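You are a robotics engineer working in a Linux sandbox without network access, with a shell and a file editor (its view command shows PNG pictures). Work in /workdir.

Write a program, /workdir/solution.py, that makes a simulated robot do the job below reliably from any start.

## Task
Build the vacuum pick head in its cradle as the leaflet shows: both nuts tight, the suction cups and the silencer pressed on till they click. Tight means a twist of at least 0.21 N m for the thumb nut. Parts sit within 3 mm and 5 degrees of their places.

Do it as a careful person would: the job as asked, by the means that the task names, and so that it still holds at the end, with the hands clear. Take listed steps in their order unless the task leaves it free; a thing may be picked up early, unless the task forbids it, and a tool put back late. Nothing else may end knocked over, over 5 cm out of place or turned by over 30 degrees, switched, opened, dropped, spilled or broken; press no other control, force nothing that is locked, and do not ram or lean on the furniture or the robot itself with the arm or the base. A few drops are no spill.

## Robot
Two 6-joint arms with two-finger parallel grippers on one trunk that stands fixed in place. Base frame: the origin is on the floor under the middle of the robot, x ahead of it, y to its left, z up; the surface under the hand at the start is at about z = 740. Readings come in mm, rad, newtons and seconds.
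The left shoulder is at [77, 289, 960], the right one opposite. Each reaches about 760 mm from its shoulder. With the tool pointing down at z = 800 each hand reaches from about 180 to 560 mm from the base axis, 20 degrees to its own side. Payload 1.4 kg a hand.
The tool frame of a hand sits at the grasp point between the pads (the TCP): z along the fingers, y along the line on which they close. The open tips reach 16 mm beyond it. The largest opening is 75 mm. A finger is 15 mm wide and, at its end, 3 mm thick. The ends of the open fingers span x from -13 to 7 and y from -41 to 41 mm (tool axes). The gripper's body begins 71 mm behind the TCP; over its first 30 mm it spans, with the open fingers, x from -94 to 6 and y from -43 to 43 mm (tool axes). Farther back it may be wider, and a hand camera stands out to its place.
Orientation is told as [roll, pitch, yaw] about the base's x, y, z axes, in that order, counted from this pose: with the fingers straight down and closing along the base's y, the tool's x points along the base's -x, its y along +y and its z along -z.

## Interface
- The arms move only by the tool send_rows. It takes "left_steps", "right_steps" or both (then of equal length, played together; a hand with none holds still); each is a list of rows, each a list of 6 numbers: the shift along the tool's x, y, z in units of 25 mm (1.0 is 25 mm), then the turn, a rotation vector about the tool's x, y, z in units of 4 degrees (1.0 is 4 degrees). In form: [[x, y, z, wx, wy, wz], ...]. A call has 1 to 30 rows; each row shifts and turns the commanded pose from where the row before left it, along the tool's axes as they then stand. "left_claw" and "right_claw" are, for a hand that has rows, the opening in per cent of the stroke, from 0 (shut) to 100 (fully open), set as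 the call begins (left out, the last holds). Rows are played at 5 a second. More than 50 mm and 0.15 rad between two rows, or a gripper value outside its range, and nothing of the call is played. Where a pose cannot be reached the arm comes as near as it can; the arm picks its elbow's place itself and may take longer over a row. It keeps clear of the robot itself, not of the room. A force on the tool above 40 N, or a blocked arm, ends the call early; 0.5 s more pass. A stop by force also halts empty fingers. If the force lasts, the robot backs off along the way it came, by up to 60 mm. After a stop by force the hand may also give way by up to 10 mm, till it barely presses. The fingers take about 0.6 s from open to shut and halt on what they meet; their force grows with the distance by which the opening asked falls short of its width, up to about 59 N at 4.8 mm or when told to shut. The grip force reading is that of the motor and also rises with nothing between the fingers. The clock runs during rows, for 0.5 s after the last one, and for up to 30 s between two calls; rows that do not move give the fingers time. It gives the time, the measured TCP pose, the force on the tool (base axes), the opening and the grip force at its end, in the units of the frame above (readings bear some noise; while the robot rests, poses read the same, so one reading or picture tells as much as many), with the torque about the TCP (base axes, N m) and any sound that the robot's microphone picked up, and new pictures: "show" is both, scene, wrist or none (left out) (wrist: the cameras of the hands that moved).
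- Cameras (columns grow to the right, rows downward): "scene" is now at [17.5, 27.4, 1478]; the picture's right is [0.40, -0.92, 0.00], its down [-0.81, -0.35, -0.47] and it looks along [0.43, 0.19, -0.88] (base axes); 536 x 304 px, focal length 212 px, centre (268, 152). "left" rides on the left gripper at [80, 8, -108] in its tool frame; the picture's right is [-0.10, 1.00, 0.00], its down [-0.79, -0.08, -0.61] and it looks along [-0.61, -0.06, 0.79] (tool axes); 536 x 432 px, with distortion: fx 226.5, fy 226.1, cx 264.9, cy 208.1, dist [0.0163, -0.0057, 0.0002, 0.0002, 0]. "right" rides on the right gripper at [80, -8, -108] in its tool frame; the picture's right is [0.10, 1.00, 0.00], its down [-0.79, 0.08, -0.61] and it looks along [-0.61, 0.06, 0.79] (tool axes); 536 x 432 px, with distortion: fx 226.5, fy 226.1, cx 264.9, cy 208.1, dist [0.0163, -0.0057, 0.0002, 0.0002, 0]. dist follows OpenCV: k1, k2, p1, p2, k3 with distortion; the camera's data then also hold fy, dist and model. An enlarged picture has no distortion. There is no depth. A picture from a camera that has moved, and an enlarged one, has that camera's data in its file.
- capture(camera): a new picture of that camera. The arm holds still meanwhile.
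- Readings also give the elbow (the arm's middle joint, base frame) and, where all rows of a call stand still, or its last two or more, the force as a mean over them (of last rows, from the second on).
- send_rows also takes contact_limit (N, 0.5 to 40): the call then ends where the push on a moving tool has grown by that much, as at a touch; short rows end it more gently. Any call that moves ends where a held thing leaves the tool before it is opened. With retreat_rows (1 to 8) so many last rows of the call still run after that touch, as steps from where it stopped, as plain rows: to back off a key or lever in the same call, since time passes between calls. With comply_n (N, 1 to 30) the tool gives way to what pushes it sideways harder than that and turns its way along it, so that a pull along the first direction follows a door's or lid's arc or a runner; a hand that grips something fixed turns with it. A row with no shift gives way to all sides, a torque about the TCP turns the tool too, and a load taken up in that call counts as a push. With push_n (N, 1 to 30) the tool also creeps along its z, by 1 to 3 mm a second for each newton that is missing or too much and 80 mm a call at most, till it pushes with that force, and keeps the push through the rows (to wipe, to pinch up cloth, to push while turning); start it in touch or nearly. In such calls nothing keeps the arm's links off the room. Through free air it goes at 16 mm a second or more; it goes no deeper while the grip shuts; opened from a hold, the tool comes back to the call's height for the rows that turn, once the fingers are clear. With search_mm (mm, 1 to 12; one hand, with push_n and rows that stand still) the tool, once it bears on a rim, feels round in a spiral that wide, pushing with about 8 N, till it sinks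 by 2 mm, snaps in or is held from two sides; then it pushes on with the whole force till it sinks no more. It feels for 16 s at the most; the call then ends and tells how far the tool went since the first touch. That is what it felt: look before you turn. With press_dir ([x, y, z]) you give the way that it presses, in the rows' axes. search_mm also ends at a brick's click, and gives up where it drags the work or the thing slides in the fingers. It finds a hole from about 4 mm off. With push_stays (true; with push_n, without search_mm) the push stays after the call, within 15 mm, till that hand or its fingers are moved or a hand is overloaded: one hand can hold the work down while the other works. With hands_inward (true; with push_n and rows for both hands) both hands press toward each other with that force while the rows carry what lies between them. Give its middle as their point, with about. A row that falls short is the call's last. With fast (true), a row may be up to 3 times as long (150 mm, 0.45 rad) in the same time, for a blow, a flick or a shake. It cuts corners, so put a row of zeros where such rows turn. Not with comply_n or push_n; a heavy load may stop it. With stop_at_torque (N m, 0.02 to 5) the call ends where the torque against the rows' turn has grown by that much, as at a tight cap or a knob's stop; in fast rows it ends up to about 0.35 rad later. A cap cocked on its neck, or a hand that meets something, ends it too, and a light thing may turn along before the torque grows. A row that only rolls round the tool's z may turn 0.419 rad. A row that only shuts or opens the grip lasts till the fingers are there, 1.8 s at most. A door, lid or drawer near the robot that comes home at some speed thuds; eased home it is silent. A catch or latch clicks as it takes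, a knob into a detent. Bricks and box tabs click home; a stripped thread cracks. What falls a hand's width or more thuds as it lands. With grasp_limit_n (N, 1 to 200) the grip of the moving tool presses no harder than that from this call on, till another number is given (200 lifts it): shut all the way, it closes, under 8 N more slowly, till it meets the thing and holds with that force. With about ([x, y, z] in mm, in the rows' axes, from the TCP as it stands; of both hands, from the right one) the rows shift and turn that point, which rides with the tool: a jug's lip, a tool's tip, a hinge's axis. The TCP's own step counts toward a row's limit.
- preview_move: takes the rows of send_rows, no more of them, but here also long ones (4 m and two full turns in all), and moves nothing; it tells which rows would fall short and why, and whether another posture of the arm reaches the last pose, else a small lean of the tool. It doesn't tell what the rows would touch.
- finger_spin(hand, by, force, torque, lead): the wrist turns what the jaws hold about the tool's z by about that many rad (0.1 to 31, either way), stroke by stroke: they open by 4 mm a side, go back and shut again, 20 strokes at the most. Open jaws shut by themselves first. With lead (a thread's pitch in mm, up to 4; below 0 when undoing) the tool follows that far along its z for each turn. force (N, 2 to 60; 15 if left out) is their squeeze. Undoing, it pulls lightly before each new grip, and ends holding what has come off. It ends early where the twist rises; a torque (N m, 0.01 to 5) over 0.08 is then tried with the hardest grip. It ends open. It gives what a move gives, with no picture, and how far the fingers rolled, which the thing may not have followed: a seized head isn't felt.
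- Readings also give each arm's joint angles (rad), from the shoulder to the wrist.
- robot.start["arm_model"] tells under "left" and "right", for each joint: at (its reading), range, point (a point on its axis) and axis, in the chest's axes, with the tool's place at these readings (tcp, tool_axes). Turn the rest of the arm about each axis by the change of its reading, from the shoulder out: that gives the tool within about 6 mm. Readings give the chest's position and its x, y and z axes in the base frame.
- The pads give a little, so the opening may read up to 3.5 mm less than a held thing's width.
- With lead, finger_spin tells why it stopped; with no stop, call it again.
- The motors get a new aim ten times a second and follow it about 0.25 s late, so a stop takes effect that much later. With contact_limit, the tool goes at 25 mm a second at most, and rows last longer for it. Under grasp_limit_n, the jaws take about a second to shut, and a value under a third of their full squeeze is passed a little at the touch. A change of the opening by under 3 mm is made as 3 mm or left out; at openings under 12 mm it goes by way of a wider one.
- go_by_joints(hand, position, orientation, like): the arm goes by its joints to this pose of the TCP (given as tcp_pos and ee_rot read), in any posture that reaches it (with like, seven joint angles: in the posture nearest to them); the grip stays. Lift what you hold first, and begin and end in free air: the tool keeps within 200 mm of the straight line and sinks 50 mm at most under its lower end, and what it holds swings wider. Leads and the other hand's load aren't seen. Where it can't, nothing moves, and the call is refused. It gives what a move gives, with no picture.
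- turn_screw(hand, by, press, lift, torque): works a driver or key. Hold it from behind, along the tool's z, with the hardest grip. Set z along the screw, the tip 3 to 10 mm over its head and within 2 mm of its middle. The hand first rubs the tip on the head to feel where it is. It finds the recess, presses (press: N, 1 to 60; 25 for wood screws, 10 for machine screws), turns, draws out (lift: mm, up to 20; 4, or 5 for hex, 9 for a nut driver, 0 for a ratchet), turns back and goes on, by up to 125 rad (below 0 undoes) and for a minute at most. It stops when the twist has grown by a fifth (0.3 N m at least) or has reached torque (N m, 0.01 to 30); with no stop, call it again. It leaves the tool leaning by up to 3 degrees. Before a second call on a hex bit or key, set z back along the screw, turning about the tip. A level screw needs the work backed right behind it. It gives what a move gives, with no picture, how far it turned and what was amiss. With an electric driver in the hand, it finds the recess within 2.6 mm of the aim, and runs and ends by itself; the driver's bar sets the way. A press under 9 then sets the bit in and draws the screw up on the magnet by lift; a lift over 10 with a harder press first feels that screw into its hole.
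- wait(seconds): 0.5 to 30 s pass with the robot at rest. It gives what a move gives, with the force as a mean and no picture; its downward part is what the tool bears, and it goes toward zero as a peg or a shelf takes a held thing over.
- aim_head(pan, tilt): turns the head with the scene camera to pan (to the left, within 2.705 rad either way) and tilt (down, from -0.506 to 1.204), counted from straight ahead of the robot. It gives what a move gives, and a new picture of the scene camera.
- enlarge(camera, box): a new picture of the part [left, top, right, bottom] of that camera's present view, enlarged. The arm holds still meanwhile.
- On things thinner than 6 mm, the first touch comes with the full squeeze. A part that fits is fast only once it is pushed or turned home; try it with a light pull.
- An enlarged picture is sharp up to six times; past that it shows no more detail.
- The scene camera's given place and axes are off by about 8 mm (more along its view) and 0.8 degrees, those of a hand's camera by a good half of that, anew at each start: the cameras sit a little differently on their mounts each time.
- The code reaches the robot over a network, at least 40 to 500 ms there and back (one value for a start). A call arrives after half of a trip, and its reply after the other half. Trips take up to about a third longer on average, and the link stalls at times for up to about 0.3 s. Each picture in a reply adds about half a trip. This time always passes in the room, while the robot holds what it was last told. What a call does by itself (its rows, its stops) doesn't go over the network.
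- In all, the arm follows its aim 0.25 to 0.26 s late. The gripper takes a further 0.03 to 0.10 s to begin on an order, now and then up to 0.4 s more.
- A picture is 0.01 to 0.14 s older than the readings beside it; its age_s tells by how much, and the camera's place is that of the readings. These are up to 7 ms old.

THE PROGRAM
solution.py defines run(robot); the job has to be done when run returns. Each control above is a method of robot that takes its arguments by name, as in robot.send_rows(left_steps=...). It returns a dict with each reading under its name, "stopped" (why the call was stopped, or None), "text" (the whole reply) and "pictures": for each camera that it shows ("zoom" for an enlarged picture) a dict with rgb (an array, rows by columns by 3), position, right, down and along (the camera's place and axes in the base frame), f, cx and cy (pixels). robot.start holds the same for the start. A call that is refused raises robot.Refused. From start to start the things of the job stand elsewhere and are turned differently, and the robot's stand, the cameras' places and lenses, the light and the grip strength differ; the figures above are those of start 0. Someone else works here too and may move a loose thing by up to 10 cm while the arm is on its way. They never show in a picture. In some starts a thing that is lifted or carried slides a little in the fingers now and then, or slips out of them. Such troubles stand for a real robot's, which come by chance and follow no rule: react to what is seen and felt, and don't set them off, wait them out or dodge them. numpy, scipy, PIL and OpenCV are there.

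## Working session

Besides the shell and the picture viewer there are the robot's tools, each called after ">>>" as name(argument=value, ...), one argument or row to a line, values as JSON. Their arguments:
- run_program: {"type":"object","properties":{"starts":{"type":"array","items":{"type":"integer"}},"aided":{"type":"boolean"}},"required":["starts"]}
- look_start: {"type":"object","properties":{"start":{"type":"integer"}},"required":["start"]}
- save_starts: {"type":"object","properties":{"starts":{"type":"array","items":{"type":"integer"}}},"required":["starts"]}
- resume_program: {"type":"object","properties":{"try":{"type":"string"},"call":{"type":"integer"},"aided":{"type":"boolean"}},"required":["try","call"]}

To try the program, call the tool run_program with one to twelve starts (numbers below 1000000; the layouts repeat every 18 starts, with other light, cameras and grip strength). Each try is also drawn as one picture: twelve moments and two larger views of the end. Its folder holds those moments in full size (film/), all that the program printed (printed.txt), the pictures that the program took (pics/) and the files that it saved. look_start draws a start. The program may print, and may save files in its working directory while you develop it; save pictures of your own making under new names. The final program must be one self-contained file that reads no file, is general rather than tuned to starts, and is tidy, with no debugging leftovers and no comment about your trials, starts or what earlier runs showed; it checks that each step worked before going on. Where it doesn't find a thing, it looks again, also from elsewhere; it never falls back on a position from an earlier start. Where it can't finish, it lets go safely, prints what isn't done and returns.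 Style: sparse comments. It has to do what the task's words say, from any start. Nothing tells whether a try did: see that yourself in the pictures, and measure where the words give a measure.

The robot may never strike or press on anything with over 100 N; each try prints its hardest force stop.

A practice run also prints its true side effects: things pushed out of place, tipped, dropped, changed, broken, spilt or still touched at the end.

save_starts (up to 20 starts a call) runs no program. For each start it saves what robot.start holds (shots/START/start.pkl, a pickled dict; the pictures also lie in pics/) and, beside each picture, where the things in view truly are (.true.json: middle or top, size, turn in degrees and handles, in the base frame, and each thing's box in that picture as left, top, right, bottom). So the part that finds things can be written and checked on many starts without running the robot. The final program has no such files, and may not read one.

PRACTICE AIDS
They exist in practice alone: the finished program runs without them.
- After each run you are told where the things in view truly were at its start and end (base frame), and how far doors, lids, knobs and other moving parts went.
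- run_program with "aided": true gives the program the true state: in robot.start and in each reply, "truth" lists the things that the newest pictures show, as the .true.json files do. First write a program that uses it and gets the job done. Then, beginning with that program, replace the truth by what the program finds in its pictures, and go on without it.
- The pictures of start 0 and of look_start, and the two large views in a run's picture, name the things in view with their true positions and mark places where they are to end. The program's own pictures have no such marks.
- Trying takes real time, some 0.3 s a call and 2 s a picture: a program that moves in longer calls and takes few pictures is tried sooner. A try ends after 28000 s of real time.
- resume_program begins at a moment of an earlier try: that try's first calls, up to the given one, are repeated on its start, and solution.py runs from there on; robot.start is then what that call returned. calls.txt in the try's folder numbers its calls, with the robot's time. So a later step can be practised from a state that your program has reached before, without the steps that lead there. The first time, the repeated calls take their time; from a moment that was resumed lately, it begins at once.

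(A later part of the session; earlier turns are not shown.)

```bash
cd /workdir && wc -l src/*.py *.py && cat src/a_geom.py src/b_shapes.py
```

```text
    98 src/a_geom.py
   220 src/b_shapes.py
   204 src/c_vision.py
   383 src/d_find.py
   267 src/e_arm.py
   156 src/f_bench.py
   154 src/g_find.py
   235 src/h_hand.py
   321 src/i_job.py
   103 ba.py
    34 base0.py
     5 calls.py
     6 crop.py
    94 dev.py
    15 dev0.py
    10 ed.py
    17 exp.py
    23 exp2.py
    67 fake.py
    66 harness.py
    38 kin.py
    14 mont.py
    39 prof.py
    15 show.py
  2062 solution.py
    12 t1.py
    18 t10.py
    20 t11.py
    11 t12.py
    12 t13.py
     9 t14.py
     7 t15.py
    15 t16.py
    20 t2.py
     6 t20.py
    15 t21.py
     4 t22.py
     9 t23.py
     7 t24.py
    15 t25.py
    17 t26.py
    22 t27.py
    18 t3.py
     5 t30.py
    14 t31.py
    15 t32.py
    16 t33.py
    16 t34.py
    10 t35.py
    10 t36.py
    11 t37.py
    17 t38.py
    14 t39.py
    18 t4.py
     5 t40.py
    14 t5.py
    10 t6.py
     8 t7.py
    25 t8.py
    12 t9.py
    10 tr.py
    86 vis0.py
  5199 total
"""Builds the vacuum pick head in its cradle. Lengths are in mm, angles in rad."""
from itertools import islice

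import cv2
import numpy as np
from scipy.linalg import block_diag
from scipy.spatial import ConvexHull
from scipy.spatial.transform import Rotation

EX, EY, UP = np.eye(3)
DOWNWARD = np.diag([-1.0, 1.0, -1.0])
DEG = np.pi / 180


# ---------------------------------------------------------------- geometry

def norm(v):
    return np.linalg.norm(v, axis=-1)


def unit(v):
    return v / (norm(v)[..., None] + 1e-12)


def turn(w):
    return Rotation.from_rotvec(w).as_matrix()


def about(axis, angle):
    return turn(np.multiply.outer(angle, axis))


def turn_of(R):
    return Rotation.from_matrix(R).as_rotvec()


def swing(a, b):
    """The shortest rotation that takes direction a to direction b."""
    w = np.cross(a, b)
    return turn(unit(w) * np.arctan2(norm(w), np.dot(a, b)))


def angle_between(a, b):
    return np.arctan2(norm(np.cross(a, b)), np.sum(a * b, -1))


def heading(v):
    return np.arctan2(v[..., 1], v[..., 0])


def flat(v):
    return v * [1, 1, 0]


def lattice(*axes):
    return np.stack(np.meshgrid(*axes, indexing="ij"), -1).reshape(-1, len(axes))


class Kinematics:
    """Closed-form kinematics of one arm, for arrays of poses; the right arm mirrors the left."""
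    BASE = np.array([60.0, 300.0, 960.0])
    WRIST = np.array([-44.0, 0.0, -166.3])
    REST = np.array([[1.0, 0, 0], [0, 0, -1], [0, 1, 0]])
    SHOULDER, UPPER, FORE, KINK, LINK = 20.0, 264.0, 252.24, -0.2402, 74.0
    JOINTS = [0, 1, 3, 4, 5, 6]

    def __init__(self, side, ranges):
        self.mirror = np.array([1.0, 1.0 if side == "left" else -1.0, 1.0])
        self.base = self.BASE * self.mirror
        self.low, self.high = np.array(ranges)[self.JOINTS].T

    def joints(self, p, R):
        p, R = p * self.mirror, R * np.outer(self.mirror, self.mirror)
        w = p + R @ self.WRIST - self.BASE
        q1 = -heading(w)
        A = about(UP, q1) @ R @ self.REST.T
        pitch = np.arctan2(A[..., 2, 1], -A[..., 0, 1]) + np.pi / 2
        r = norm(flat(w)) - self.SHOULDER - self.LINK * np.sin(pitch)
        z = w[..., 2] - self.LINK * np.cos(pitch)
        c = (r * r + z * z - self.UPPER ** 2 - self.FORE ** 2) / (2 * self.UPPER * self.FORE)
        bend = np.arccos(np.clip(c, -1, 1))
        q2 = np.arctan2(r, z) - np.arctan2(self.FORE * np.sin(bend), self.UPPER + self.FORE * np.cos(bend))
        q3 = bend - self.KINK
        return np.stack([q1, q2, q3, pitch - q2 - q3, np.arccos(np.clip(A[..., 1, 1], -1, 1)),
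                         np.arctan2(-A[..., 1, 0], A[..., 1, 2])], -1)

    def pose(self, q):
        q1, q2, q3, q4, q5, q6 = np.moveaxis(q, -1, 0)
        links = ((self.UPPER, q2), (self.FORE, q2 + q3 + self.KINK), (self.LINK, q2 + q3 + q4))
        r = self.SHOULDER + sum(length * np.sin(a) for length, a in links)
        z = sum(length * np.cos(a) for length, a in links)
        R = about(UP, -q1) @ about(EY, q2 + q3 + q4) @ about(EX, -q5) @ about(EY, q6) @ self.REST
        p = self.BASE + np.stack([r * np.cos(q1), -r * np.sin(q1), z], -1) - R @ self.WRIST
        return p * self.mirror, R * np.outer(self.mirror, self.mirror)

    def margin(self, q):
        """How far a posture is from the joint limits and from the stretched elbow."""
        return np.minimum(np.minimum(q - self.low, self.high - q).min(-1), (q[..., 2] + self.KINK - 0.2) / 2)


# ---------------------------------------------------------------- shapes

TABLE, MAT = 740.0, 746.0
PORTS, STUDS = (-76.0, -38.0, 38.0, 76.0), (-118.0, 118.0)
RACK_HOLES = [(-86, 7.5), (-43, 7.5), (0, 7.5), (43, 7.5), (86, 9.7)]


def box(lo, hi):
    return lattice(*zip(lo, hi)).astype(float)


def box_lines(v):
    return [(v[i], v[i + k]) for i in range(8) for k in (1, 2, 4) if not i & k]


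def chain(points):
    return list(zip(points, points[1:]))


def loop(points, z):
    return chain([(x, y, z) for x, y in points + points[:1]])


def along(a, b, step):
    a, b = np.array(a, float), np.array(b, float)
    n = max(1, round(norm(b - a) / step))
    return a + (np.arange(n)[:, None] + 0.5) / n * (b - a), np.tile((b - a) / n, (n, 1))


def around(x, r, z, step):
    n = max(12, round(2 * np.pi * r / step))
    a = np.arange(n) * 2 * np.pi / n
    out = np.c_[np.cos(a), np.sin(a), 0 * a]
    return r * out + [x, 0, z], np.cross(UP, out) * 2 * np.pi * r / n


class Shape:
    """Convex solids and turned profiles (x, [(r, z), ...]), with the lines and rings that show on them."""

    def __init__(self, solids=(), lines=(), lathes=(), rings=(), step=2.07, fine=0.83):
        self.solids = [np.array(v, float) for v in solids]
        self.planes = [np.unique(ConvexHull(v).equations.round(6), axis=0) for v in self.solids]
        self.lathes = [(x, np.array(p, float)) for x, p in lathes]
        marks = [along(a, b, step) for a, b in lines] + [around(*ring, fine) for ring in rings]
        self.marks = [np.vstack([np.zeros((0, 3))] + [m[k] for m in marks]) for k in (0, 1)]
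        self.cones = np.array([(x, *a, *b) for x, p in self.lathes for a, b in chain(p) if b[1] > a[1]]).reshape(-1, 5)
        flanks = [np.hstack(along(c[:3], c[[0, 3, 4]], fine * 0.7)) for c in self.cones]
        self.flanks = np.vstack([np.zeros((0, 6))] + flanks)
        self.corners = np.vstack(self.solids + [around(x, r, z, 4)[0] for x, p in self.lathes for r, z in p])
        self.lo, self.hi = self.corners.min(0), self.corners.max(0)

    def edges(self, eye):
        """Points of the outline as seen from the eye, and the piece of outline that each stands for."""
        x, r, z, _, dr, dz = self.flanks.T
        c = (r + dr * (eye[2] - z) / dz) / (np.hypot(eye[0] - x, eye[1]) + 1e-9)
        P, T = [self.marks[0]], [self.marks[1]]
        for side in (1, -1):
            a = np.arctan2(eye[1], eye[0] - x) + side * np.arccos(np.clip(c, -1, 1))
            P.append(np.c_[x + r * np.cos(a), r * np.sin(a), z])
            T.append(np.c_[dr * np.cos(a), dr * np.sin(a), dz] * (np.abs(c) < 0.97)[:, None])
        return np.vstack(P), np.vstack(T)

    def hides(self, P, eye):
        far = norm(eye - P)
        D = (eye - P) / far[:, None] + 1e-9
        a, b = (self.lo - P) / D, (self.hi - P) / D
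        i = np.flatnonzero(np.minimum(np.maximum(a, b).min(1), far) > np.maximum(np.minimum(a, b).max(1), 0.3))
        hidden = np.zeros(len(P), bool)
        P, D = P[i], D[i]
        for planes in self.planes:
            rate = D @ planes[:, :3].T
            t = -(P @ planes[:, :3].T + planes[:, 3] + 0.1) / rate
            hidden[i] |= np.where(rate > 0, t, 1e9).min(1) > np.where(rate < 0, t, 0.6).max(1)
        if len(self.cones):
            x, r0, z0, r1, z1 = self.cones.T
            (px, py, pz), (dx, dy, dz) = P.T[:, :, None], D.T[:, :, None]
            a, b, k = (z0 - pz) / dz, (z1 - pz) / dz, (r1 - r0) / (z1 - z0)
            t0, t1 = np.maximum(np.minimum(a, b), 0.3), np.maximum(a, b)
            r, dr, px = r0 - 0.05 + k * (pz - z0), k * dz, px - x
            A, B, C = dx * dx + dy * dy - dr * dr, px * dx + py * dy - r * dr, px * px + py * py - r * r
            for t in (t0, t1, np.clip(-B / A, t0, t1)):
                hidden[i] |= ((t1 > t0) & (A * t * t + 2 * B * t + C < 0)).any(1)
        return hidden

    def distance(self, P):
        d = [(P @ planes[:, :3].T + planes[:, 3]).max(-1) for planes in self.planes]
        for x, r0, z0, r1, z1 in self.cones:
            side = np.hypot(P[..., 0] - x, P[..., 1]) - max(r0, r1)
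            d.append(np.maximum(side, np.maximum(z0 - P[..., 2], P[..., 2] - z1)))
        return np.min(d, 0)


def turned(profile, rings, bores=()):
    return Shape(lathes=[(0, profile)], rings=[(0, *profile[i]) for i in rings] + [(0, *b) for b in bores])


def slab(length, width, height, holes=(), step=2.07):
    v = box((-length / 2, -width / 2, 0), (length / 2, width / 2, height))
    return Shape([v], box_lines(v), rings=[(x, r, height) for x, r in holes], step=step)


def bored(centre, port, stud):
    return [(0, centre)] + [(x, port) for x in PORTS] + [(x, stud) for x in STUDS]


def cradle_shape(length=149.7, width=44.7, base=9.7, inner=100.3, outer=145.6, half=25.5, pocket=16.0, end=136.0,
                 floor=30.0, top=35.7):
    solids = [box((-length, -width, 0), (length, width, base))]
    lines = box_lines(solids[0])
    for s in (1, -1):
        a, b, e = s * inner, s * outer, s * end
        solids += [box((a, -half, 1), (b, half, floor)), box((e, -half, 1), (b, half, top)),
                   box((a, -half, 1), (b, -pocket, top)), box((a, pocket, 1), (b, half, top))]
        block = [(a, -half), (b, -half), (b, half), (a, half)]
        hollow = [(a, pocket), (e, pocket), (e, -pocket), (a, -pocket)]
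        lines += loop(block + hollow, top) + loop(block, 10.2) + loop(hollow, floor)
        lines += [((x, y, base), (x, y, top)) for x, y in block]
    return Shape(solids, lines)


def bar_shape(length=134.7, half=14.7, under=14.3, top=21.7, boss=24.7, foot=5.7, stud=3.9, crown=2.7, chamfer=1.5):
    v = box((-length, -half, under), (length, half, top))
    studs = [(x, [(stud, top), (stud, 72 - chamfer), (crown, 72)]) for x in STUDS]
    rings = [(0, boss, 0.3), (0, boss, foot)] + [(x, *ring) for x in STUDS for ring in ((stud, 22), (crown, 72))]
    return Shape([v], box_lines(v), studs + [(0, [(boss, 0), (boss, foot)])], rings)


def leaflet_shape(half=212.0, back=150.0, height=260.0):
    face = [(-half, 0, 0), (half, 0, 0), (half, back, height), (-half, back, height)]
    return Shape([face + [(-half, 190, 0), (half, 190, 0)]], chain(face + face[:1]), step=6.1)


def basket_shape(x=161.0, y=127.0, height=57.5):
    lines = []
    for z in (0, height):
        for s in (1, -1):
            lines += [((20 - x, s * y, z), (x - 20, s * y, z)), ((s * x, 20 - y, z), (s * x, y - 20, z))]
    return Shape([box((-x, -y, 0), (x, y, height))], lines, step=6.1)


def finger_shape():
    """The finger on the +y side, shut."""
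    end = [(x, y, 16) for x in (6.0, -5.2) for y in (0, 2.9)]
    knee = [(x, y, -10) for x in (7.4, -26.5) for y in (0, 6.8)]
    root = [(x, y, -35) for x in (7.4, -55) for y in (0, 24)]
    slide = [(x, y, z) for x in (7.4, -94) for y in (0, 33) for z in (-44, -72)]
    lines = [(end[1], knee[1]), (end[2], knee[2]), (end[0], knee[0]), (end[0], end[2]), (end[0], (6.0, 2.1, 16))]
    return Shape([end + knee, knee + root, root + slide], lines, step=0.43)


SHAPES = {
    "mat": slab(812, 329, MAT - TABLE, step=6.1),
    "rack": slab(212.5, 34.4, 6.5, RACK_HOLES),
    "leaflet": leaflet_shape(),
    "basket": basket_shape(),
    "cradle": cradle_shape(),
    "bar": bar_shape(),
    "manifold": slab(270, 44, 24, bored(9.25, 7.25, 4.5)),
    "plate": slab(270, 44, 8, bored(6.5, 5.6, 4.5)),
    "filter": turned([(5.8, 0), (7, 1.2), (7, 8.8), (5.8, 10)], (0, 1, 2, 3)),
    "stem": turned([(5.8, 0), (7, 1.2), (7, 10.5), (5, 10.5), (5, 39), (4.2, 40), (2.9, 40), (2.9, 46.6), (1.75, 49)],
                   (0, 1, 2, 5, 8)),
    "cartridge": turned([(7.8, 0), (9, 1.2), (9, 21.5), (6, 21.5), (6, 37), (5.2, 38), (2.9, 38), (2.9, 44.6), (1.75, 47)],
                        (0, 1, 2, 5, 8)),
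    "nut": turned([(9, 0), (9, 5.5), (14.8, 5.5), (14.8, 16)], (0, 1, 2, 3), [(4.2, 0), (4.2, 16)]),
    "silencer": turned([(8, 0), (8, 12), (7.3, 14), (8, 16), (8, 18), (7.3, 20), (8, 22), (8, 25), (7.3, 26)], (0, 8),
                       [(3.1, 0)]),
    "cup": turned([(7.5, 0), (7.5, 11), (9.9, 12.8), (6.8, 15.6), (9.9, 17.9), (6.8, 20.3), (10.1, 24)], (0, 2, 4, 6),
                  [(3.1, 0)]),
    "finger": finger_shape(),
    "palm": Shape([box((-96, -52, -105), (8, 52, -50)), box((-105, -60, -200), (17, 60, -105))]),
    "camera": Shape([[(x, y, z) for x, z in ((72, -110), (96, -93), (116, -118), (92, -135)) for y in (-26, 26)],
                     box((0, -16, -122), (80, 16, -106))]),
    "limb": turned([(42, -35), (42, 295)], ()),
    "wrist": turned([(48, -40), (48, 120)], ()),
    "stand": Shape([box((-200, -495, 850), (155, 467, 895))]),
}
LONG = ("cradle", "bar", "manifold", "plate")
SMALL = {"filter": 4, "stem": 4, "cartridge": 1, "nut": 2, "silencer": 1, "cup": 4}


class Thing:
    def __init__(self, kind, p, R=np.eye(3)):
        self.kind, self.shape, self.p, self.R = kind, SHAPES[kind], np.array(p, float), R
        self.match = 0.0
        self.seen = 0.0

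    def world(self, P):
        return np.asarray(P) @ self.R.T + self.p

    def local(self, P):
        return (P - self.p) @ self.R

    def move(self, shift, rotation, centre):
        self.p, self.R = centre + rotation @ (self.p - centre) + shift, rotation @ self.R

    def copy(self):
        return Thing(self.kind, self.p, self.R)

    @property
    def axis(self):
        return self.R[:, 2]

    @property
    def upright(self):
        return self.R[2, 2] > 0.97

    @property
    def corners(self):
        return self.world(self.shape.corners)

    @property
    def height(self):
        return self.shape.hi[2]

    @property
    def middle(self):
        return self.p + self.axis * self.height / 2
```

```bash
cd /workdir && cat src/e_arm.py src/f_bench.py
```

```text
# ---------------------------------------------------------------- arms

STROKE = 75.0


class Failed(Exception):
    pass


def hand_parts(p, R, gap):
    fingers = [Thing("finger", p + R[:, 1] * s * gap / 2, R * [1, s, 1]) for s in (1, -1)]
    return fingers + [Thing("palm", p, R)]


def skin(shape, steps):
    """Points on a shape's surface, with a spacing for each solid."""
    points = [shape.corners]
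    for v, step in zip(shape.solids, steps):
        for a, b, c in v[ConvexHull(v).simplices]:
            n = int(max(norm(b - a), norm(c - a), norm(c - b)) / step * 1.5) + 1
            w = lattice(range(n + 1), range(n + 1)) / n
            P = a + w[w.sum(1) <= 1] @ [b - a, c - a]
            points.append(P[np.unique((P / step).round(), axis=0, return_index=True)[1]])
    return np.vstack(points)


FINGER_SKIN = skin(SHAPES["finger"], (4, 7, 14))
BODY_SKIN = np.vstack([skin(SHAPES["palm"], (20, 40)), skin(SHAPES["camera"], (9, 12))])


def hand_skin(gap):
    finger = FINGER_SKIN + EY * gap / 2
    return np.vstack([finger, finger * [1, -1, 1], BODY_SKIN])


class Arm:
    """One arm: its readings, its command, and a learnt model of where the hand truly is."""
    LAG = np.array([2.5, 11, 6, 6, 3.5, 4]) * 1e-3
    STIFFNESS = np.array([80, 80, 80, 10, 10, 10]) * 1e3

    def __init__(self, robot, side):
        self.robot, self.side = robot, side
        self.kin = Kinematics(side, robot.start["arm_model"][side]["range"])
        self.samples, self.weights = [], None
        self.held, self.grip, self.way, self.load = None, None, None, 0.0
        self.heard, self.stopped = "", None
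        self.read(robot.start)
        self.command, self.sag = self.reading, np.zeros(6)
        view = View(robot.start["pictures"][side])
        self.lens = view
        self.mount = self.told_mount = (view.p - self.reading[0]) @ self.reading[1], self.reading[1].T @ view.R

    def read(self, reply):
        side = self.side
        self.reading = (np.array(reply[side + "_tcp_pos"], float),
                        Rotation.from_euler("xyz", reply[side + "_ee_rot"]).as_matrix() @ DOWNWARD)
        self.q = self.kin.joints(*self.reading)
        self.gap = reply[side + "_finger_gap"]
        self.force, self.twist = np.array(reply[side + "_force"], float), reply[side + "_moment"][2]
        self.heard += str(reply.get("heard") or "")

    def jacobian(self, q):
        p, R = self.kin.pose(q)
        moved, turned_ = self.kin.pose((q[:, None] + 1e-4 * np.eye(6)).reshape(-1, 6))
        spin = turn_of(turned_ @ np.repeat(R, 6, 0).transpose(0, 2, 1))
        return np.c_[moved - np.repeat(p, 6, 0), spin].reshape(-1, 6, 6).transpose(0, 2, 1) * 1e4

    def features(self, q):
        """How joint offsets and offsets of the hand and of the map would displace the hand, each by its spread."""
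        (p, R), J = self.kin.pose(q), self.jacobian(q)
        F = np.zeros((len(q), 6, 19))
        F[:, :, :6] = J * 2.5 * DEG
        F[:, :3, 6:9], F[:, 3:, 9:12] = 8 * R, 1.5 * DEG * R
        F[:, :3, 12:15] = np.diag([10, 10, 8])
        F[:, :3, 15:18] = 6 * about(UP, -q[:, 0] * self.kin.mirror[1])
        F[:, :, 18] = J[:, :, 1] * norm(flat(p - self.kin.base))[:, None] / 400 * DEG
        return F

    def kernel(self, a, b):
        near = np.exp(-0.5 * (norm(a[:, None] - b) / 0.35) ** 2) + 0.3 * np.exp(-norm(a[:, None] - b) / 0.12)
        local = np.diag([1.2, 1.2, 1.2, 0.35 * DEG, 0.35 * DEG, 0.35 * DEG]) ** 2
        return self.features(a).reshape(-1, 19) @ self.features(b).reshape(-1, 19).T + np.kron(near, local)

    def learn(self, palm, doubt):
        """Takes in where the hand was seen to be at the present reading."""
        error = np.r_[palm.p - self.reading[0], turn_of(palm.R @ self.reading[1].T)]
        self.samples = [s for s in self.samples if norm(s[0] - self.q) > 0.12][-40:] + [(self.q, error, doubt)]
        q, errors, doubts = (np.array(a) for a in zip(*self.samples))
        doubts[:-1] += np.diag([0.8] * 3 + [0.3 * DEG] * 3) ** 2
        self.weights = q, np.linalg.solve(self.kernel(q, q) + block_diag(*doubts), errors.ravel())
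        self.carry()

    def error(self, q):
        if self.weights is None:
            return np.zeros(q.shape)
        return (self.kernel(q.reshape(-1, 6), self.weights[0]) @ self.weights[1]).reshape(q.shape)

    def pose(self, q=None):
        q = self.q if q is None else q
        (p, R), e = self.kin.pose(q), self.error(q)
        return p + e[..., :3], turn(e[..., 3:]) @ R

    def solve(self, p, R):
        """The joint readings at which the hand truly has this pose."""
        q = self.kin.joints(p, R)
        for _ in range(4 if q.size < 150 else 2):
            e = self.error(q)
            q = self.kin.joints(p - e[..., :3], turn(-e[..., 3:]) @ R)
        return q

    @property
    def aim(self):
        return self.kin.joints(*self.command) - self.sag - self.strain(self.q, self.load * UP)[0]

    def rows(self, postures):
        rows = []
        for p, R in zip(*self.kin.pose(postures + self.sag + self.strain(postures, self.load * UP))):
            p0, R0 = self.command
            rows.append(np.r_[(p - p0) @ R0 / 25, turn_of(R0.T @ R) / (4 * DEG)].round(6).tolist())
            self.command = p, R
        return rows

    def paced(self, postures, speed=1.0):
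        """Postures, one for each row, along the way from the command through these; it eases in and out."""
        way = np.vstack([np.linspace(a, b, 24) for a, b in chain([self.aim] + list(postures))])
        p, R = self.kin.pose(way)
        length = np.maximum(norm(np.diff(p, axis=0)) / 46, norm(turn_of(R[1:] @ R[:-1].transpose(0, 2, 1))) / 0.14)
        length = np.r_[0, np.cumsum(length / speed + 1e-9)]
        for n in range(1, 400):
            k = np.arange(n)
            pace = np.minimum(1, 0.25 + 0.35 * np.minimum(k, n - 1 - k))
            if pace.sum() >= length[-1]:
                break
        return list(np.stack([np.interp(np.cumsum(pace) / pace.sum() * length[-1], length, j) for j in way.T], 1))

    def take(self, reply):
        self.read(reply)
        self.stopped = reply["stopped"]
        if "commanded pose is now the measured" in reply["text"]:
            self.command = self.reading
        self.carry()
        return reply

    def carry(self):
        if self.held is not None:
            p, R = self.pose()
            self.held.p, self.held.R = p + R @ self.grip[0], R @ self.grip[1]

    def hold(self, thing):
        p, R = self.pose()
        self.held, self.grip = thing, ((thing.p - p) @ R, R.T @ thing.R)

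    def play(self, postures, gap=None, **options):
        if gap is not None:
            options[self.side + "_claw"] = float(np.clip(100 * gap / STROKE, 0, 100))
        for k in range(0, len(postures), 30):
            before = self.command
            try:
                reply = self.take(self.robot.send_rows(**{self.side + "_steps": self.rows(postures[k:k + 30])}, **options))
            except self.robot.Refused as refusal:
                self.command = before
                raise Failed(f"a move was refused: {refusal}")
            if self.held is not None and self.gap < 3:
                raise Failed(f"the {self.held.kind} slipped out of the fingers")
            if self.stopped:
                break

    def lead(self, step):
        """How far the command has to be ahead for the joints to make this step against their friction."""
        return self.LAG * np.clip(step / 0.002, -1, 1)

    def glide(self, postures, gap=None, **options):
        """A move through free air; what the arm falls short by beyond its friction is sag, and is made up for from then on."""
        before = self.q if len(postures) < 4 else postures[-4]
        gain = 0.6 if norm(postures[-1] - self.q) > 0.3 else 0.25
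        self.play(postures, gap, **options)
        if self.stopped:
            raise Failed(f"the {self.side} arm was stopped: {self.stopped}")
        lead, moved = self.aim - self.q, self.q - before
        friction = np.where(np.abs(moved) > 0.003, lead + gain * (self.lead(moved) - lead), lead)
        self.sag = np.clip(self.sag + lead - np.clip(friction, -1.4 * self.LAG, 1.4 * self.LAG), -0.04, 0.04)

    def line(self, p, R, pace):
        """Postures for a short way to this pose, pace mm a row; going down, it lines up first."""
        p0, R0 = self.pose()
        w = turn_of(R @ R0.T)
        n = int(np.ceil(max(norm(p - p0), 150 * norm(w)) / pace + 1e-6))
        f = np.r_[np.arange(1, n), [n - 0.25] * (n > 1), n][:, None] / n
        early = np.minimum(1, 2 * f) if p[2] < p0[2] else f
        q = self.solve(p0 + (f * UP + early * (1 - UP)) * (p - p0), turn(early * w) @ R0)
        if self.kin.margin(q).min() < min(0, self.kin.margin(self.q)):
            raise Failed(f"out of the {self.side} arm's reach")
        return self.leading(q)

    def leading(self, q):
        lead, postures = np.clip(self.aim - self.q, -self.LAG, self.LAG), []
        for a, b in chain([self.q, *q]):
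            lead = np.clip(lead + 2 * self.lead(b - a), -self.LAG, self.LAG)
            postures.append(b + lead)
        return postures

    def reach(self, p, R, tolerance=1.0, lever=25.0, pace=8.0, tries=5, slack=1.0):
        """Goes straight to a pose and nudges the hand till the readings agree; the height counts less by slack."""
        goal = self.solve(p, R)
        J = self.jacobian(goal[None])[0] * np.array([1, 1, 1 / slack, lever, lever, lever])[:, None]
        if norm(J @ (goal - self.q)) > 3 or norm(self.pose()[0] - p) > 5:
            self.glide(self.line(p, R, pace))
        aim = self.q
        for n in range(tries):
            miss = J @ (goal - self.q)
            if norm(miss) < tolerance:
                break
            step = np.linalg.solve(J.T @ J + 25 ** 2 * np.eye(6), J.T @ miss)
            aim = aim + step * (0.7 if n else 1)
            self.play([aim + self.lead(step), aim])

    def fingers(self, gap, force=200):
        self.play([self.q] * 2, gap, grasp_limit_n=force)

    def relax(self):
        if np.abs(self.aim - self.q).max() > 0.015:
            self.play(self.paced([self.q], 0.6))

    def strain(self, q, force):
        """How far the command has to lie from these postures for the tool to press with this force."""
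        return (force[..., None] * self.jacobian(np.atleast_2d(q))[:, :3]).sum(1) / self.STIFFNESS

    def limbs(self):
        q1, q2, q3, q4 = self.q[:4]
        out = about(UP, -q1) @ EX * self.kin.mirror
        p, parts = self.kin.base + self.kin.SHOULDER * out + self.error(self.q)[:3], []
        for kind, length, a in (("limb", self.kin.UPPER, q2), ("limb", self.kin.FORE, q2 + q3 + self.kin.KINK),
                                ("wrist", self.kin.LINK, q2 + q3 + q4)):
            way = np.sin(a) * out + np.cos(a) * UP
            parts.append(Thing(kind, p, swing(UP, way)))
            p = p + length * way
        return parts + [Thing("camera", *self.pose())]

    def view(self, picture):
        view = View(picture)
        R = view.R @ self.told_mount[1].T
        self.reading = view.p - R @ self.told_mount[0], R
        self.q = self.kin.joints(*self.reading)
        self.carry()
        return self.anchored(view, *self.pose())

    def anchored(self, view, p, R):
        view.p, view.R = p + R @ self.mount[0], R @ self.mount[1]
        return view

    def picture(self):
        return self.view(self.robot.capture(camera=self.side)["pictures"][self.side])

    def close_up(self, P, margin):
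        """An enlarged picture of these points."""
        frame = framing(self.anchored(self.lens, *self.pose()), P, margin)
        return self.view(self.robot.enlarge(camera=self.side, box=frame)["pictures"]["zoom"])


def framing(view, P, margin):
    X = (np.reshape(P, (-1, 3)) - view.p) @ view.R
    uv = view.centre + view.f * np.vstack([(X[:, :2] + m) / np.maximum(X[:, 2:], 20) for m in (margin, -margin)])
    half = view.size * np.clip((np.ptp(uv, axis=0) / view.size).max(), 1 / 6, 0.9) / 2
    middle = np.clip((uv.min(0) + uv.max(0)) / 2, half, view.size - half)
    return [int(v) for v in np.r_[middle - half, middle + half]]


# ---------------------------------------------------------------- the bench: map, looking and moving

class Bench:
    def __init__(self, robot):
        self.robot = robot
        self.arms = self.left, self.right = Arm(robot, "left"), Arm(robot, "right")
        self.things = [Thing("stand", [0, 0, 0])]
        self.built = []
        self.head = self.last = self.origin = None
        self.chance = np.random.default_rng(0)

    def all(self, *kinds):
        return [t for t in self.things if t.kind in kinds]

    def blockers(self):
        things = [t for t in self.things if t.kind != "mat"]
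        return things + [part for a in self.arms for part in hand_parts(*a.pose(), a.gap)]

    def distance(self, P, ignore=(), limit=30.0):
        """Distance of points from everything on the bench, up to a limit."""
        d = np.minimum(P[:, 2] - TABLE, limit)
        for t in self.things:
            if t in ignore:
                continue
            corners = t.corners
            i = np.flatnonzero(P[:, 2] < corners[:, 2].max() + limit)
            i = i[((P[i] > corners.min(0) - limit) & (P[i] < corners.max(0) + limit)).all(1)]
            if len(i):
                d[i] = np.minimum(d[i], t.shape.distance(t.local(P[i])))
            if t.kind == "basket":
                d = np.minimum(d, P[:, 1] - corners[:, 1].min() - 10)   # the wall runs along its far side
        return d

    def clearance(self, points, p, R, ignore=(), limit=30.0):
        """For each pose, the least distance of these points of the tool frame."""
        parts = np.array_split(np.arange(len(p)), len(p) // 100 + 1)
        return np.concatenate([self.distance((points @ R[i].transpose(0, 2, 1) + p[i, None]).reshape(-1, 3), ignore, limit)
                               .reshape(len(i), len(points)).min(1) for i in parts])

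    def route(self, arm, goal, gap):
        """Postures that lead to the goal well clear of everything."""
        points = hand_skin(max(gap or 0, arm.gap))
        if arm.held is not None:
            points = np.vstack([points, skin(arm.held.shape, (10,)) @ arm.grip[1].T + arm.grip[0]])
        ends = np.array([arm.q, goal])
        p, R = arm.pose(ends)
        room = self.clearance(points, p, R, [arm.held])
        radius = norm(flat(p - arm.kin.base))[:, None]
        inward = flat(arm.kin.base - p) / radius * (radius > 400) + EX * (p[:, :1] < 290)
        best = None
        for height, draw in [(0, 0)] + [(h, d) for h in (820, 850, 880, 915, 950) for d in (0, 0.4, 1.0)]:
            rise = np.maximum(height - p[:, 2:], 0)
            vias = list(arm.solve(p + rise * (UP + draw * inward), R)) + [goal]
            way = np.vstack([np.linspace(a, b, 3 + int(norm(b - a) / 0.05)) for a, b in chain([arm.q] + vias)])
            if arm.kin.margin(way).min() < min(0.02, arm.kin.margin(ends).min() - 0.005):
                continue
            at, turned_ = arm.pose(way)
            need = np.minimum(22, (room - 1 + 0.3 * norm(at[:, None] - p)).min(1))
            spare = (self.clearance(points, at, turned_, [arm.held]) - need).min()
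            if best is None or spare > best[0]:
                best = spare, vias
            if spare >= 0:
                break
        if best is None or best[0] < -12:
            raise Failed(f"no clear way for the {arm.side} arm")
        return best[1]

    def travel(self, arm, goal, gap=None, speed=1.0):
        if arm.kin.margin(goal) < 0:
            raise Failed(f"out of the {arm.side} arm's reach")
        arm.glide(arm.paced(self.route(arm, goal, gap), speed), gap)

    def together(self, goals):
        ways = [arm.paced([goal]) for arm, goal in zip(self.arms, goals)]
        n = max(map(len, ways))
        ways = [way + way[-1:] * (n - len(way)) for way in ways]
        for k in range(0, n, 30):
            reply = self.robot.send_rows(**{a.side + "_steps": a.rows(way[k:k + 30]) for a, way in zip(self.arms, ways)})
            for arm in self.arms:
                arm.take(reply)
            if reply["stopped"]:
                raise Failed(reply["stopped"])

    def calibrate(self, arm):
        """Finds the camera's place on the hand from the open fingertips."""
        p, R = arm.pose()
        fingers = hand_parts(p, R, arm.gap)[:2]
        view = arm.close_up([f.world([0, 0, 6]) for f in fingers], 20)
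        mount = Freedom([view], p, [6, 6, 6, 0.006, 0.006, 0.009], view.R)
        snap(view, fingers, [], mount, [16, 16, 20, 0, 0, 0], 1.3)
        if refine([view], fingers, [], [mount], 1.5, 5) < 0.6:
            raise Failed(f"the {arm.side} fingers were not seen")
        arm.mount = (view.p - p) @ R, R.T @ view.R

    def locate(self, arm):
        """Finds where the hand truly is by fitting the map to its camera's picture."""
        view = arm.picture()
        palm = Thing("palm", *arm.pose())
        step = (view.p[2] - MAT) / 75
        best = 0.0, palm, None
        for wide in range(0 if arm.samples else 2, 3 if arm.samples else 9):
            p, R = palm.p + (wide > 2) * flat(self.chance.normal(0, 14, 3)), palm.R
            arm.anchored(view, p, R)
            hand = hand_parts(p, R, arm.gap) + ([arm.held.copy()] if arm.held is not None else [])
            blockers = hand + self.all("stand", "basket")
            marks = [t.copy() for t in self.things if t not in blockers and t is not arm.held
                     and (t.kind not in SMALL or view.shows(t.p, -40))]
            compact = [t for t in marks if t.kind != "leaflet"]
            shift, twist = [(4, 0.025), (8, 0.05), (15, 0.1)][min(wide, 2)]
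            free = Freedom([view] + hand, p, [shift] * 3 + [twist] * 3)
            if wide > 1:
                snap(view, compact, blockers, free, [0, 0, 0, 0.17, 0.17, 0.14], step * 1.3)
            if wide:
                snap(view, compact, blockers, free, [14, 14, 8, 0, 0, 0.04], step * 0.8)
            refine([view], compact, blockers, [free], step * 2.2, 5)
            slack = [Freedom([t], t.p, [4, 4, 2, 0.02, 0.01, 0.02] if t.kind == "leaflet" else [1, 1, 0.4, 0.002, 0.002, 0.004])
                     for t in marks if not any(t.p @ t.p == b.p @ b.p for b in self.built)]
            refine([view], marks, blockers, [free] + slack, step * 1.4, 4)
            seen = np.minimum([t.seen for t in marks], 80)
            score = seen @ [t.match for t in marks] / (seen.sum() + 10)
            if score > best[0]:
                best = score, hand[2], free.doubt
            if score > 0.8:
                break
        if best[0] > 0.68:
            arm.learn(*best[1:])
        view.score = best[0]
        return arm.anchored(view, *arm.pose())

    def from_above(self, P, margin):
        """An enlarged picture of these points by the scene camera."""
        view = View(self.robot.enlarge(camera="scene", box=framing(self.head, P, margin))["pictures"]["zoom"])
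        view.p, view.R, view.screens = self.head.p, self.head.R, self.left.limbs() + self.right.limbs()
        return view

    def parked(self, arm):
        return np.array([-0.25 if arm is self.left else 0.05, -0.1, 1.5, 0.5, np.pi / 2, 0])

    def park(self, arm):
        if norm(arm.q - self.parked(arm)) > 0.2:
            self.travel(arm, self.parked(arm))

    def use(self, arm):
        """Gets the other arm out of the way, and this one its bearings."""
        self.park(self.right if arm is self.left else self.left)
        anchor = self.all("cradle", "rack")[-(arm is self.right)].p
        for back in (0, 60, -60):
            if not arm.samples:
                p = np.array([np.clip(anchor[0] - 100, 300, 380) - back / 2, anchor[1] + 50 + back, 930])
                self.travel(arm, arm.kin.joints(p, about(EY, -0.1) @ DOWNWARD))
                self.locate(arm)
        if not arm.samples:
            raise Failed(f"the {arm.side} hand did not find its bearings")
```

```bash
cd /workdir && cat src/h_hand.py
```

```text
# ---------------------------------------------------------------- handling parts

# the pinch's height on the part and depth along the fingers, the part's width there, the squeeze (N)
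GRIPS = {"bar": (18, 8, 30, 200), "manifold": (14, 8, 44, 200), "plate": (4.5, 12.5, 44, 200),
         "filter": (7.5, 13.7, 14, 15), "stem": (30, 8, 10, 200), "cartridge": (32, 10, 12, 40),
         "nut": (11, 11, 30, 200), "silencer": (16, 8, 16, 45), "cup": (17, 8, 20, 32)}
# for grips across a part: the pinch's height, and the lean (degrees) from which the part rights itself
CROSSWISE = {"filter": (5, 22), "stem": (31, 3), "cartridge": (31, 4), "nut": (9.5, 20), "silencer": (15, 14), "cup": (15, 14)}
WEIGHTS = {"bar": 3.0, "manifold": 3.5, "plate": 1.5}
ANY_PITCH = [None, 0] + [s * a for a in (10, 20, 30, 40, 44, 48, 52, 56, 62, 75, 90, 105, 120, 135) for s in (1, -1)]


class Grip:
    """A way to hold a part: by its sides, the fingers pitched (degrees) against its axis, or without a pitch by its ends."""

    def __init__(self, kind, pitch):
        height, self.depth, self.width, self.force = GRIPS[kind]
        self.pitch, lean = pitch, 0
        if pitch is None:
            self.width, self.depth, self.force = SHAPES[kind].hi[2], 11.5, 15
            height = self.width / 2
            self.taking = self.leaving = about(EX, np.pi / 2) @ about(EY, np.pi / 2) @ DOWNWARD
        else:
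            if abs(pitch) > 35:
                height, lean = CROSSWISE[kind]
                bite = min(5.5, 0.43 * self.width)
                self.depth = 16 - (bite - 5.6 * abs(np.cos(pitch * DEG))) / abs(np.sin(pitch * DEG))
            self.taking, self.leaving = (about(EY, -a * DEG) @ DOWNWARD for a in (pitch, pitch - np.sign(pitch) * lean))
        self.point = height * UP
        self.gap = max(self.width, 2 * SHAPES[kind].hi[1] * (kind != "bar")) + 14


class Handling(Stock):
    def stances(self, arm, thing, grip, leaving=False, ignore=None):
        """Costs and poses of the hand for all the sides from which it could take the thing, or leave it here."""
        azimuths = np.array([0, np.pi]) if thing.kind in LONG else heading(thing.R[2]) + np.arange(36) * 10 * DEG
        R = thing.R @ about(UP, azimuths) @ (grip.leaving if leaving else grip.taking)
        p = thing.world(grip.point) - grip.depth * R[:, :, 2] + 2 * leaving * UP
        cost = np.full(len(p), np.inf)
        i = np.flatnonzero((R[:, 2, 2] < -0.45) & (np.abs(R[:, 2, 1]) < 0.4) & (norm(flat(p - arm.kin.base)) < 720))
        if len(i):
            q = arm.solve(p[i], R[i])
            above = q + arm.kin.joints(p[i] + self.lift(thing) * UP, R[i]) - arm.kin.joints(p[i], R[i])
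            margin = np.minimum(arm.kin.margin(q), arm.kin.margin(above))
            effort = (12 * np.maximum(0.25 - margin, 0) + 0.25 * q[:, 5] ** 2 + 0.5 * (q[:, 4] - np.pi / 2) ** 2
                      + 4 * np.abs(R[i, 2, 1]) + 8 * (1 + R[i, 2, 2]))
            cost[i] = np.where(margin < 0.04, np.inf, effort)
        i = np.flatnonzero(np.isfinite(cost))
        if len(i):
            points = hand_skin(grip.width + 9 if leaving else grip.gap)
            need = np.clip(0.06 * norm((points - grip.depth * UP)[:, ::2]), 1.2, 8)
            d = self.distance((points @ R[i].transpose(0, 2, 1) + p[i, None]).reshape(-1, 3), [thing, ignore, arm.held], 20)
            room = (d.reshape(len(i), -1) / need).min(1)
            cost[i] += np.where(room < 0.5, np.inf, 0.8 * np.maximum(2.5 - room, 0) ** 2)
        return cost, p, R

    def stance(self, *arguments):
        cost, p, R = self.stances(*arguments)
        k = cost.argmin()
        return cost[k], p[k], R[k]

    def transfer(self, thing, goals, pitches):
        """The cheapest (cost, arm, grip, goal) to bring a thing to one of the goals."""
        best = np.inf, None, None, None
        takes = [(self.stance(arm, thing, grip)[0] + 3 * (grip.pitch is None), arm, grip)
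                 for arm in self.arms for grip in (Grip(thing.kind, pitch) for pitch in pitches)]
        for cost, arm, grip in sorted(takes, key=lambda take: take[0]):
            for goal in goals:
                if cost + 0.5 < best[0]:
                    total = cost + self.stance(arm, goal, grip, True, thing)[0]
                    if total < best[0]:
                        best = total, arm, grip, goal
        return best

    def lift(self, thing):
        return 55 if thing.kind in LONG else 35

    def look(self, arm, thing):
        """Fits a thing on the bench to a close picture, and tells whether it is there."""
        if thing.kind in LONG:
            view = arm.picture()
            free = Freedom([thing], thing.middle, [4, 4, 2, 0.004, 0.004, 0.03], thing.R)
            snap(view, [thing], self.blockers(), free, [6, 6, 0, 0, 0, 0.03], 1.5)
            return refine([view], [thing], self.blockers(), [free], 4, 6) > 0.6
        view = arm.close_up(thing.corners, 12)
        free = loose(thing, rise=0.3 if thing.upright else 1.0)
        snap(view, [thing], self.blockers(), free, [10, 10, 0, 0, 0, 0], 1.0)
        return refine([view], [thing], self.blockers(), [free], 1.5, 5) > 0.6

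    def slip(self, arm):
        p, R = arm.pose()
        return Freedom([arm.held], p + 10 * R[:, 2], [1.5, 0.5, 1.5, 0.01, 0.08, 0.01], R)

    def inspect(self, arm):
        """Fits the held thing to a close picture."""
        thing = arm.held
        view = arm.picture() if thing.kind in LONG else arm.close_up(thing.corners, 8)
        self.refit(arm, view)
        arm.hold(thing)

    def refit(self, arm, view):
        """Follows a thing that has slid or turned in the fingers."""
        hand = hand_parts(*arm.pose(), arm.gap)
        if refine([view], [arm.held], hand, [self.slip(arm)], 2.5, 5) < 0.75:
            before = arm.held.match, arm.held.p, arm.held.R
            arm.carry()
            free = self.slip(arm)
            snap(view, [arm.held], hand, free, [7, 0, 7, 0, 0.15 if arm.held.kind in LONG else 0.45, 0], 1.0)
            if refine([view], [arm.held], hand, [free], 1.5, 5) < before[0] + 0.1:
                arm.held.match, arm.held.p, arm.held.R = before

    def pick(self, arm, thing, grip):
        self.use(arm)
        self.last, lift = thing, self.lift(thing)
        _, p, R = self.stance(arm, thing, grip)
        self.travel(arm, arm.solve(p + (lift + 10) * UP, R), grip.gap)
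        self.locate(arm)
        before = thing.copy()
        if not self.look(arm, thing):
            raise Failed(f"the {thing.kind} is not where it was")
        Q = thing.R @ before.R.T if thing.kind in LONG else swing(before.axis, thing.axis)
        if abs(before.axis[2]) < 0.2:
            Q = about(UP, heading(thing.axis) - heading(before.axis))
        p, R = thing.world(grip.point) + Q @ (p - before.world(grip.point)), Q @ R
        self.origin = thing.copy()
        arm.reach(p + (min(thing.corners[:, 2].max() - p[2], 12) + 21) * UP, R, 2.0, slack=3)
        arm.reach(p, R, 1.2, 100 if thing.kind in LONG else 25, tries=3)
        arm.fingers(0, grip.force)
        if not grip.width - 4.5 < arm.gap < grip.width + 3:
            raise Failed(f"the {thing.kind} was missed")
        p, R = arm.pose()
        arm.hold(thing)
        offset, Q = arm.grip
        side = Q[:, 1] if thing.kind in LONG else Q[:, 2] if grip.pitch is None else unit(EY - Q[:, 2] * Q[1, 2])
        centred = swing(side * np.sign(side[1]), EY) @ Q
        arm.grip = (offset + Q @ grip.point) * [1, 0, 1] - centred @ grip.point, centred
        arm.load, arm.way = WEIGHTS.get(thing.kind, 0.0), grip
        arm.glide(arm.line(p + lift * UP, R, 10))
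        self.inspect(arm)

    def hand_for(self, arm, goal, R=None):
        """The hand's pose near orientation R that gives the held thing this pose."""
        offset, Q = arm.grip
        R = arm.pose()[1] if R is None else R
        if goal.kind in LONG:
            R = max((goal.R @ about(UP, a) @ Q.T for a in (0, np.pi)), key=lambda S: (S * R).sum())
        else:
            R = swing(R @ Q[:, 2], goal.axis) @ R
        return goal.p - R @ offset, R

    def release(self, arm, rise=30):
        arm.held, arm.load = None, 0.0
        arm.relax()
        arm.fingers(arm.gap + 11)
        p, R = arm.pose()
        arm.glide(arm.line(p + rise * UP, R, 10))

    def free_spots(self):
        """Places with room around them, the handiest first."""
        P = lattice(np.arange(230, 500, 12.0), np.arange(-260, 340, 12.0), [MAT + 5])
        room = np.min([t.shape.distance(t.local(P)) for t in self.things if t.kind != "mat"], 0)
        levels = np.array([ground(P + d, self.things) for d in lattice([-32, 32], [-32, 32], [0])])
        P[:, 2] = levels[0]
        far = np.max([norm(flat(P - arm.kin.base)) for arm in self.arms], 0)
        merit = np.minimum(room, 90) - 0.25 * np.maximum(far - 430, 0)
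        spots = []
        for k in np.argsort(-merit):
            if room[k] > 26 and np.ptp(levels[:, k]) == 0 and all(norm(P[k] - s) > 55 for s in spots):
                spots.append(P[k])
        return spots[:14]

    def put_down(self, arm, place):
        thing, grip = arm.held, arm.way
        R = self.stance(arm, place, grip, True)[2]
        pose = place.copy()
        pose.move(0, swing(place.axis, R @ grip.taking[2]), place.middle)
        pose.p[2] += place.corners[:, 2].min() - pose.corners[:, 2].min()
        p, R = self.hand_for(arm, pose, R)
        self.travel(arm, arm.solve(p + self.lift(thing) * UP, R), speed=0.7)
        self.locate(arm)
        self.inspect(arm)
        p, R = self.hand_for(arm, pose, R)
        arm.reach(p + 5 * UP, R, 2.5, tries=2)
        arm.play(arm.line(p - 1.5 * UP, R, 3))
        self.release(arm, 35)
        thing.p, thing.R = place.p, place.R
        if not self.look(arm, thing):
            raise Failed(f"the {thing.kind} did not stay as it was put down")

    def direct(self, thing, goal):
        """The best way to take an upright thing straight to its goal, with the fingers as steep as the goal allows."""
        steep = 10 if thing.kind in ("filter", "nut") else 20
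        if thing.kind in LONG or all(self.stance(arm, goal, Grip(goal.kind, pitch), True)[0] > 6
                                     for arm in self.arms for pitch in (0, steep)):
            steep = 30
        return self.transfer(thing, [goal], range(-steep, steep + 1, 10))

    def next_move(self, thing, goal):
        """A move that brings a part nearer to standing where a hand can take it to its goal."""
        spots = self.free_spots()
        standing = [Thing(thing.kind, spot) for spot in spots]
        handy = (t for t in standing if self.direct(t, goal)[0] < np.inf)
        plan = self.transfer(thing, list(islice(handy, 5)), ANY_PITCH)
        if plan[1] is None and not thing.upright:
            plan = self.transfer(thing, standing, ANY_PITCH)
        if plan[1] is None and not thing.upright:
            radius = thing.shape.hi[1]
            lying = (posed(thing.kind, spot + radius * UP, unit(flat(arm.kin.base - spot))) for spot in spots for arm in self.arms)
            plans = (self.transfer(thing, [place], ANY_PITCH) for place in lying)
            plan = next((p for p in plans if p[1] and self.transfer(p[3], standing[:5], ANY_PITCH[8:20])[1]), plan)
        return plan

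    def fetch(self, goal):
        """Ends with a part for this goal upright in a hand, and returns that arm."""
        for _ in range(5):
            if not self.spare(goal.kind):
                self.search(goal.kind)
            parts = sorted(self.spare(goal.kind), key=lambda t: (not t.upright, norm(t.p - goal.p)))
            for thing in parts:
                _, arm, grip, _ = self.direct(thing, goal) if thing.upright else (None,) * 4
                if arm:
                    self.pick(arm, thing, grip)
                    return arm
            for thing in parts if goal.kind in SMALL else []:
                _, arm, grip, place = self.next_move(thing, goal)
                if arm:
                    self.pick(arm, thing, grip)
                    self.put_down(arm, place)
                    break
            else:
                break
        self.last = parts[0]
        raise Failed(f"the {goal.kind} cannot be taken from where it is")
```

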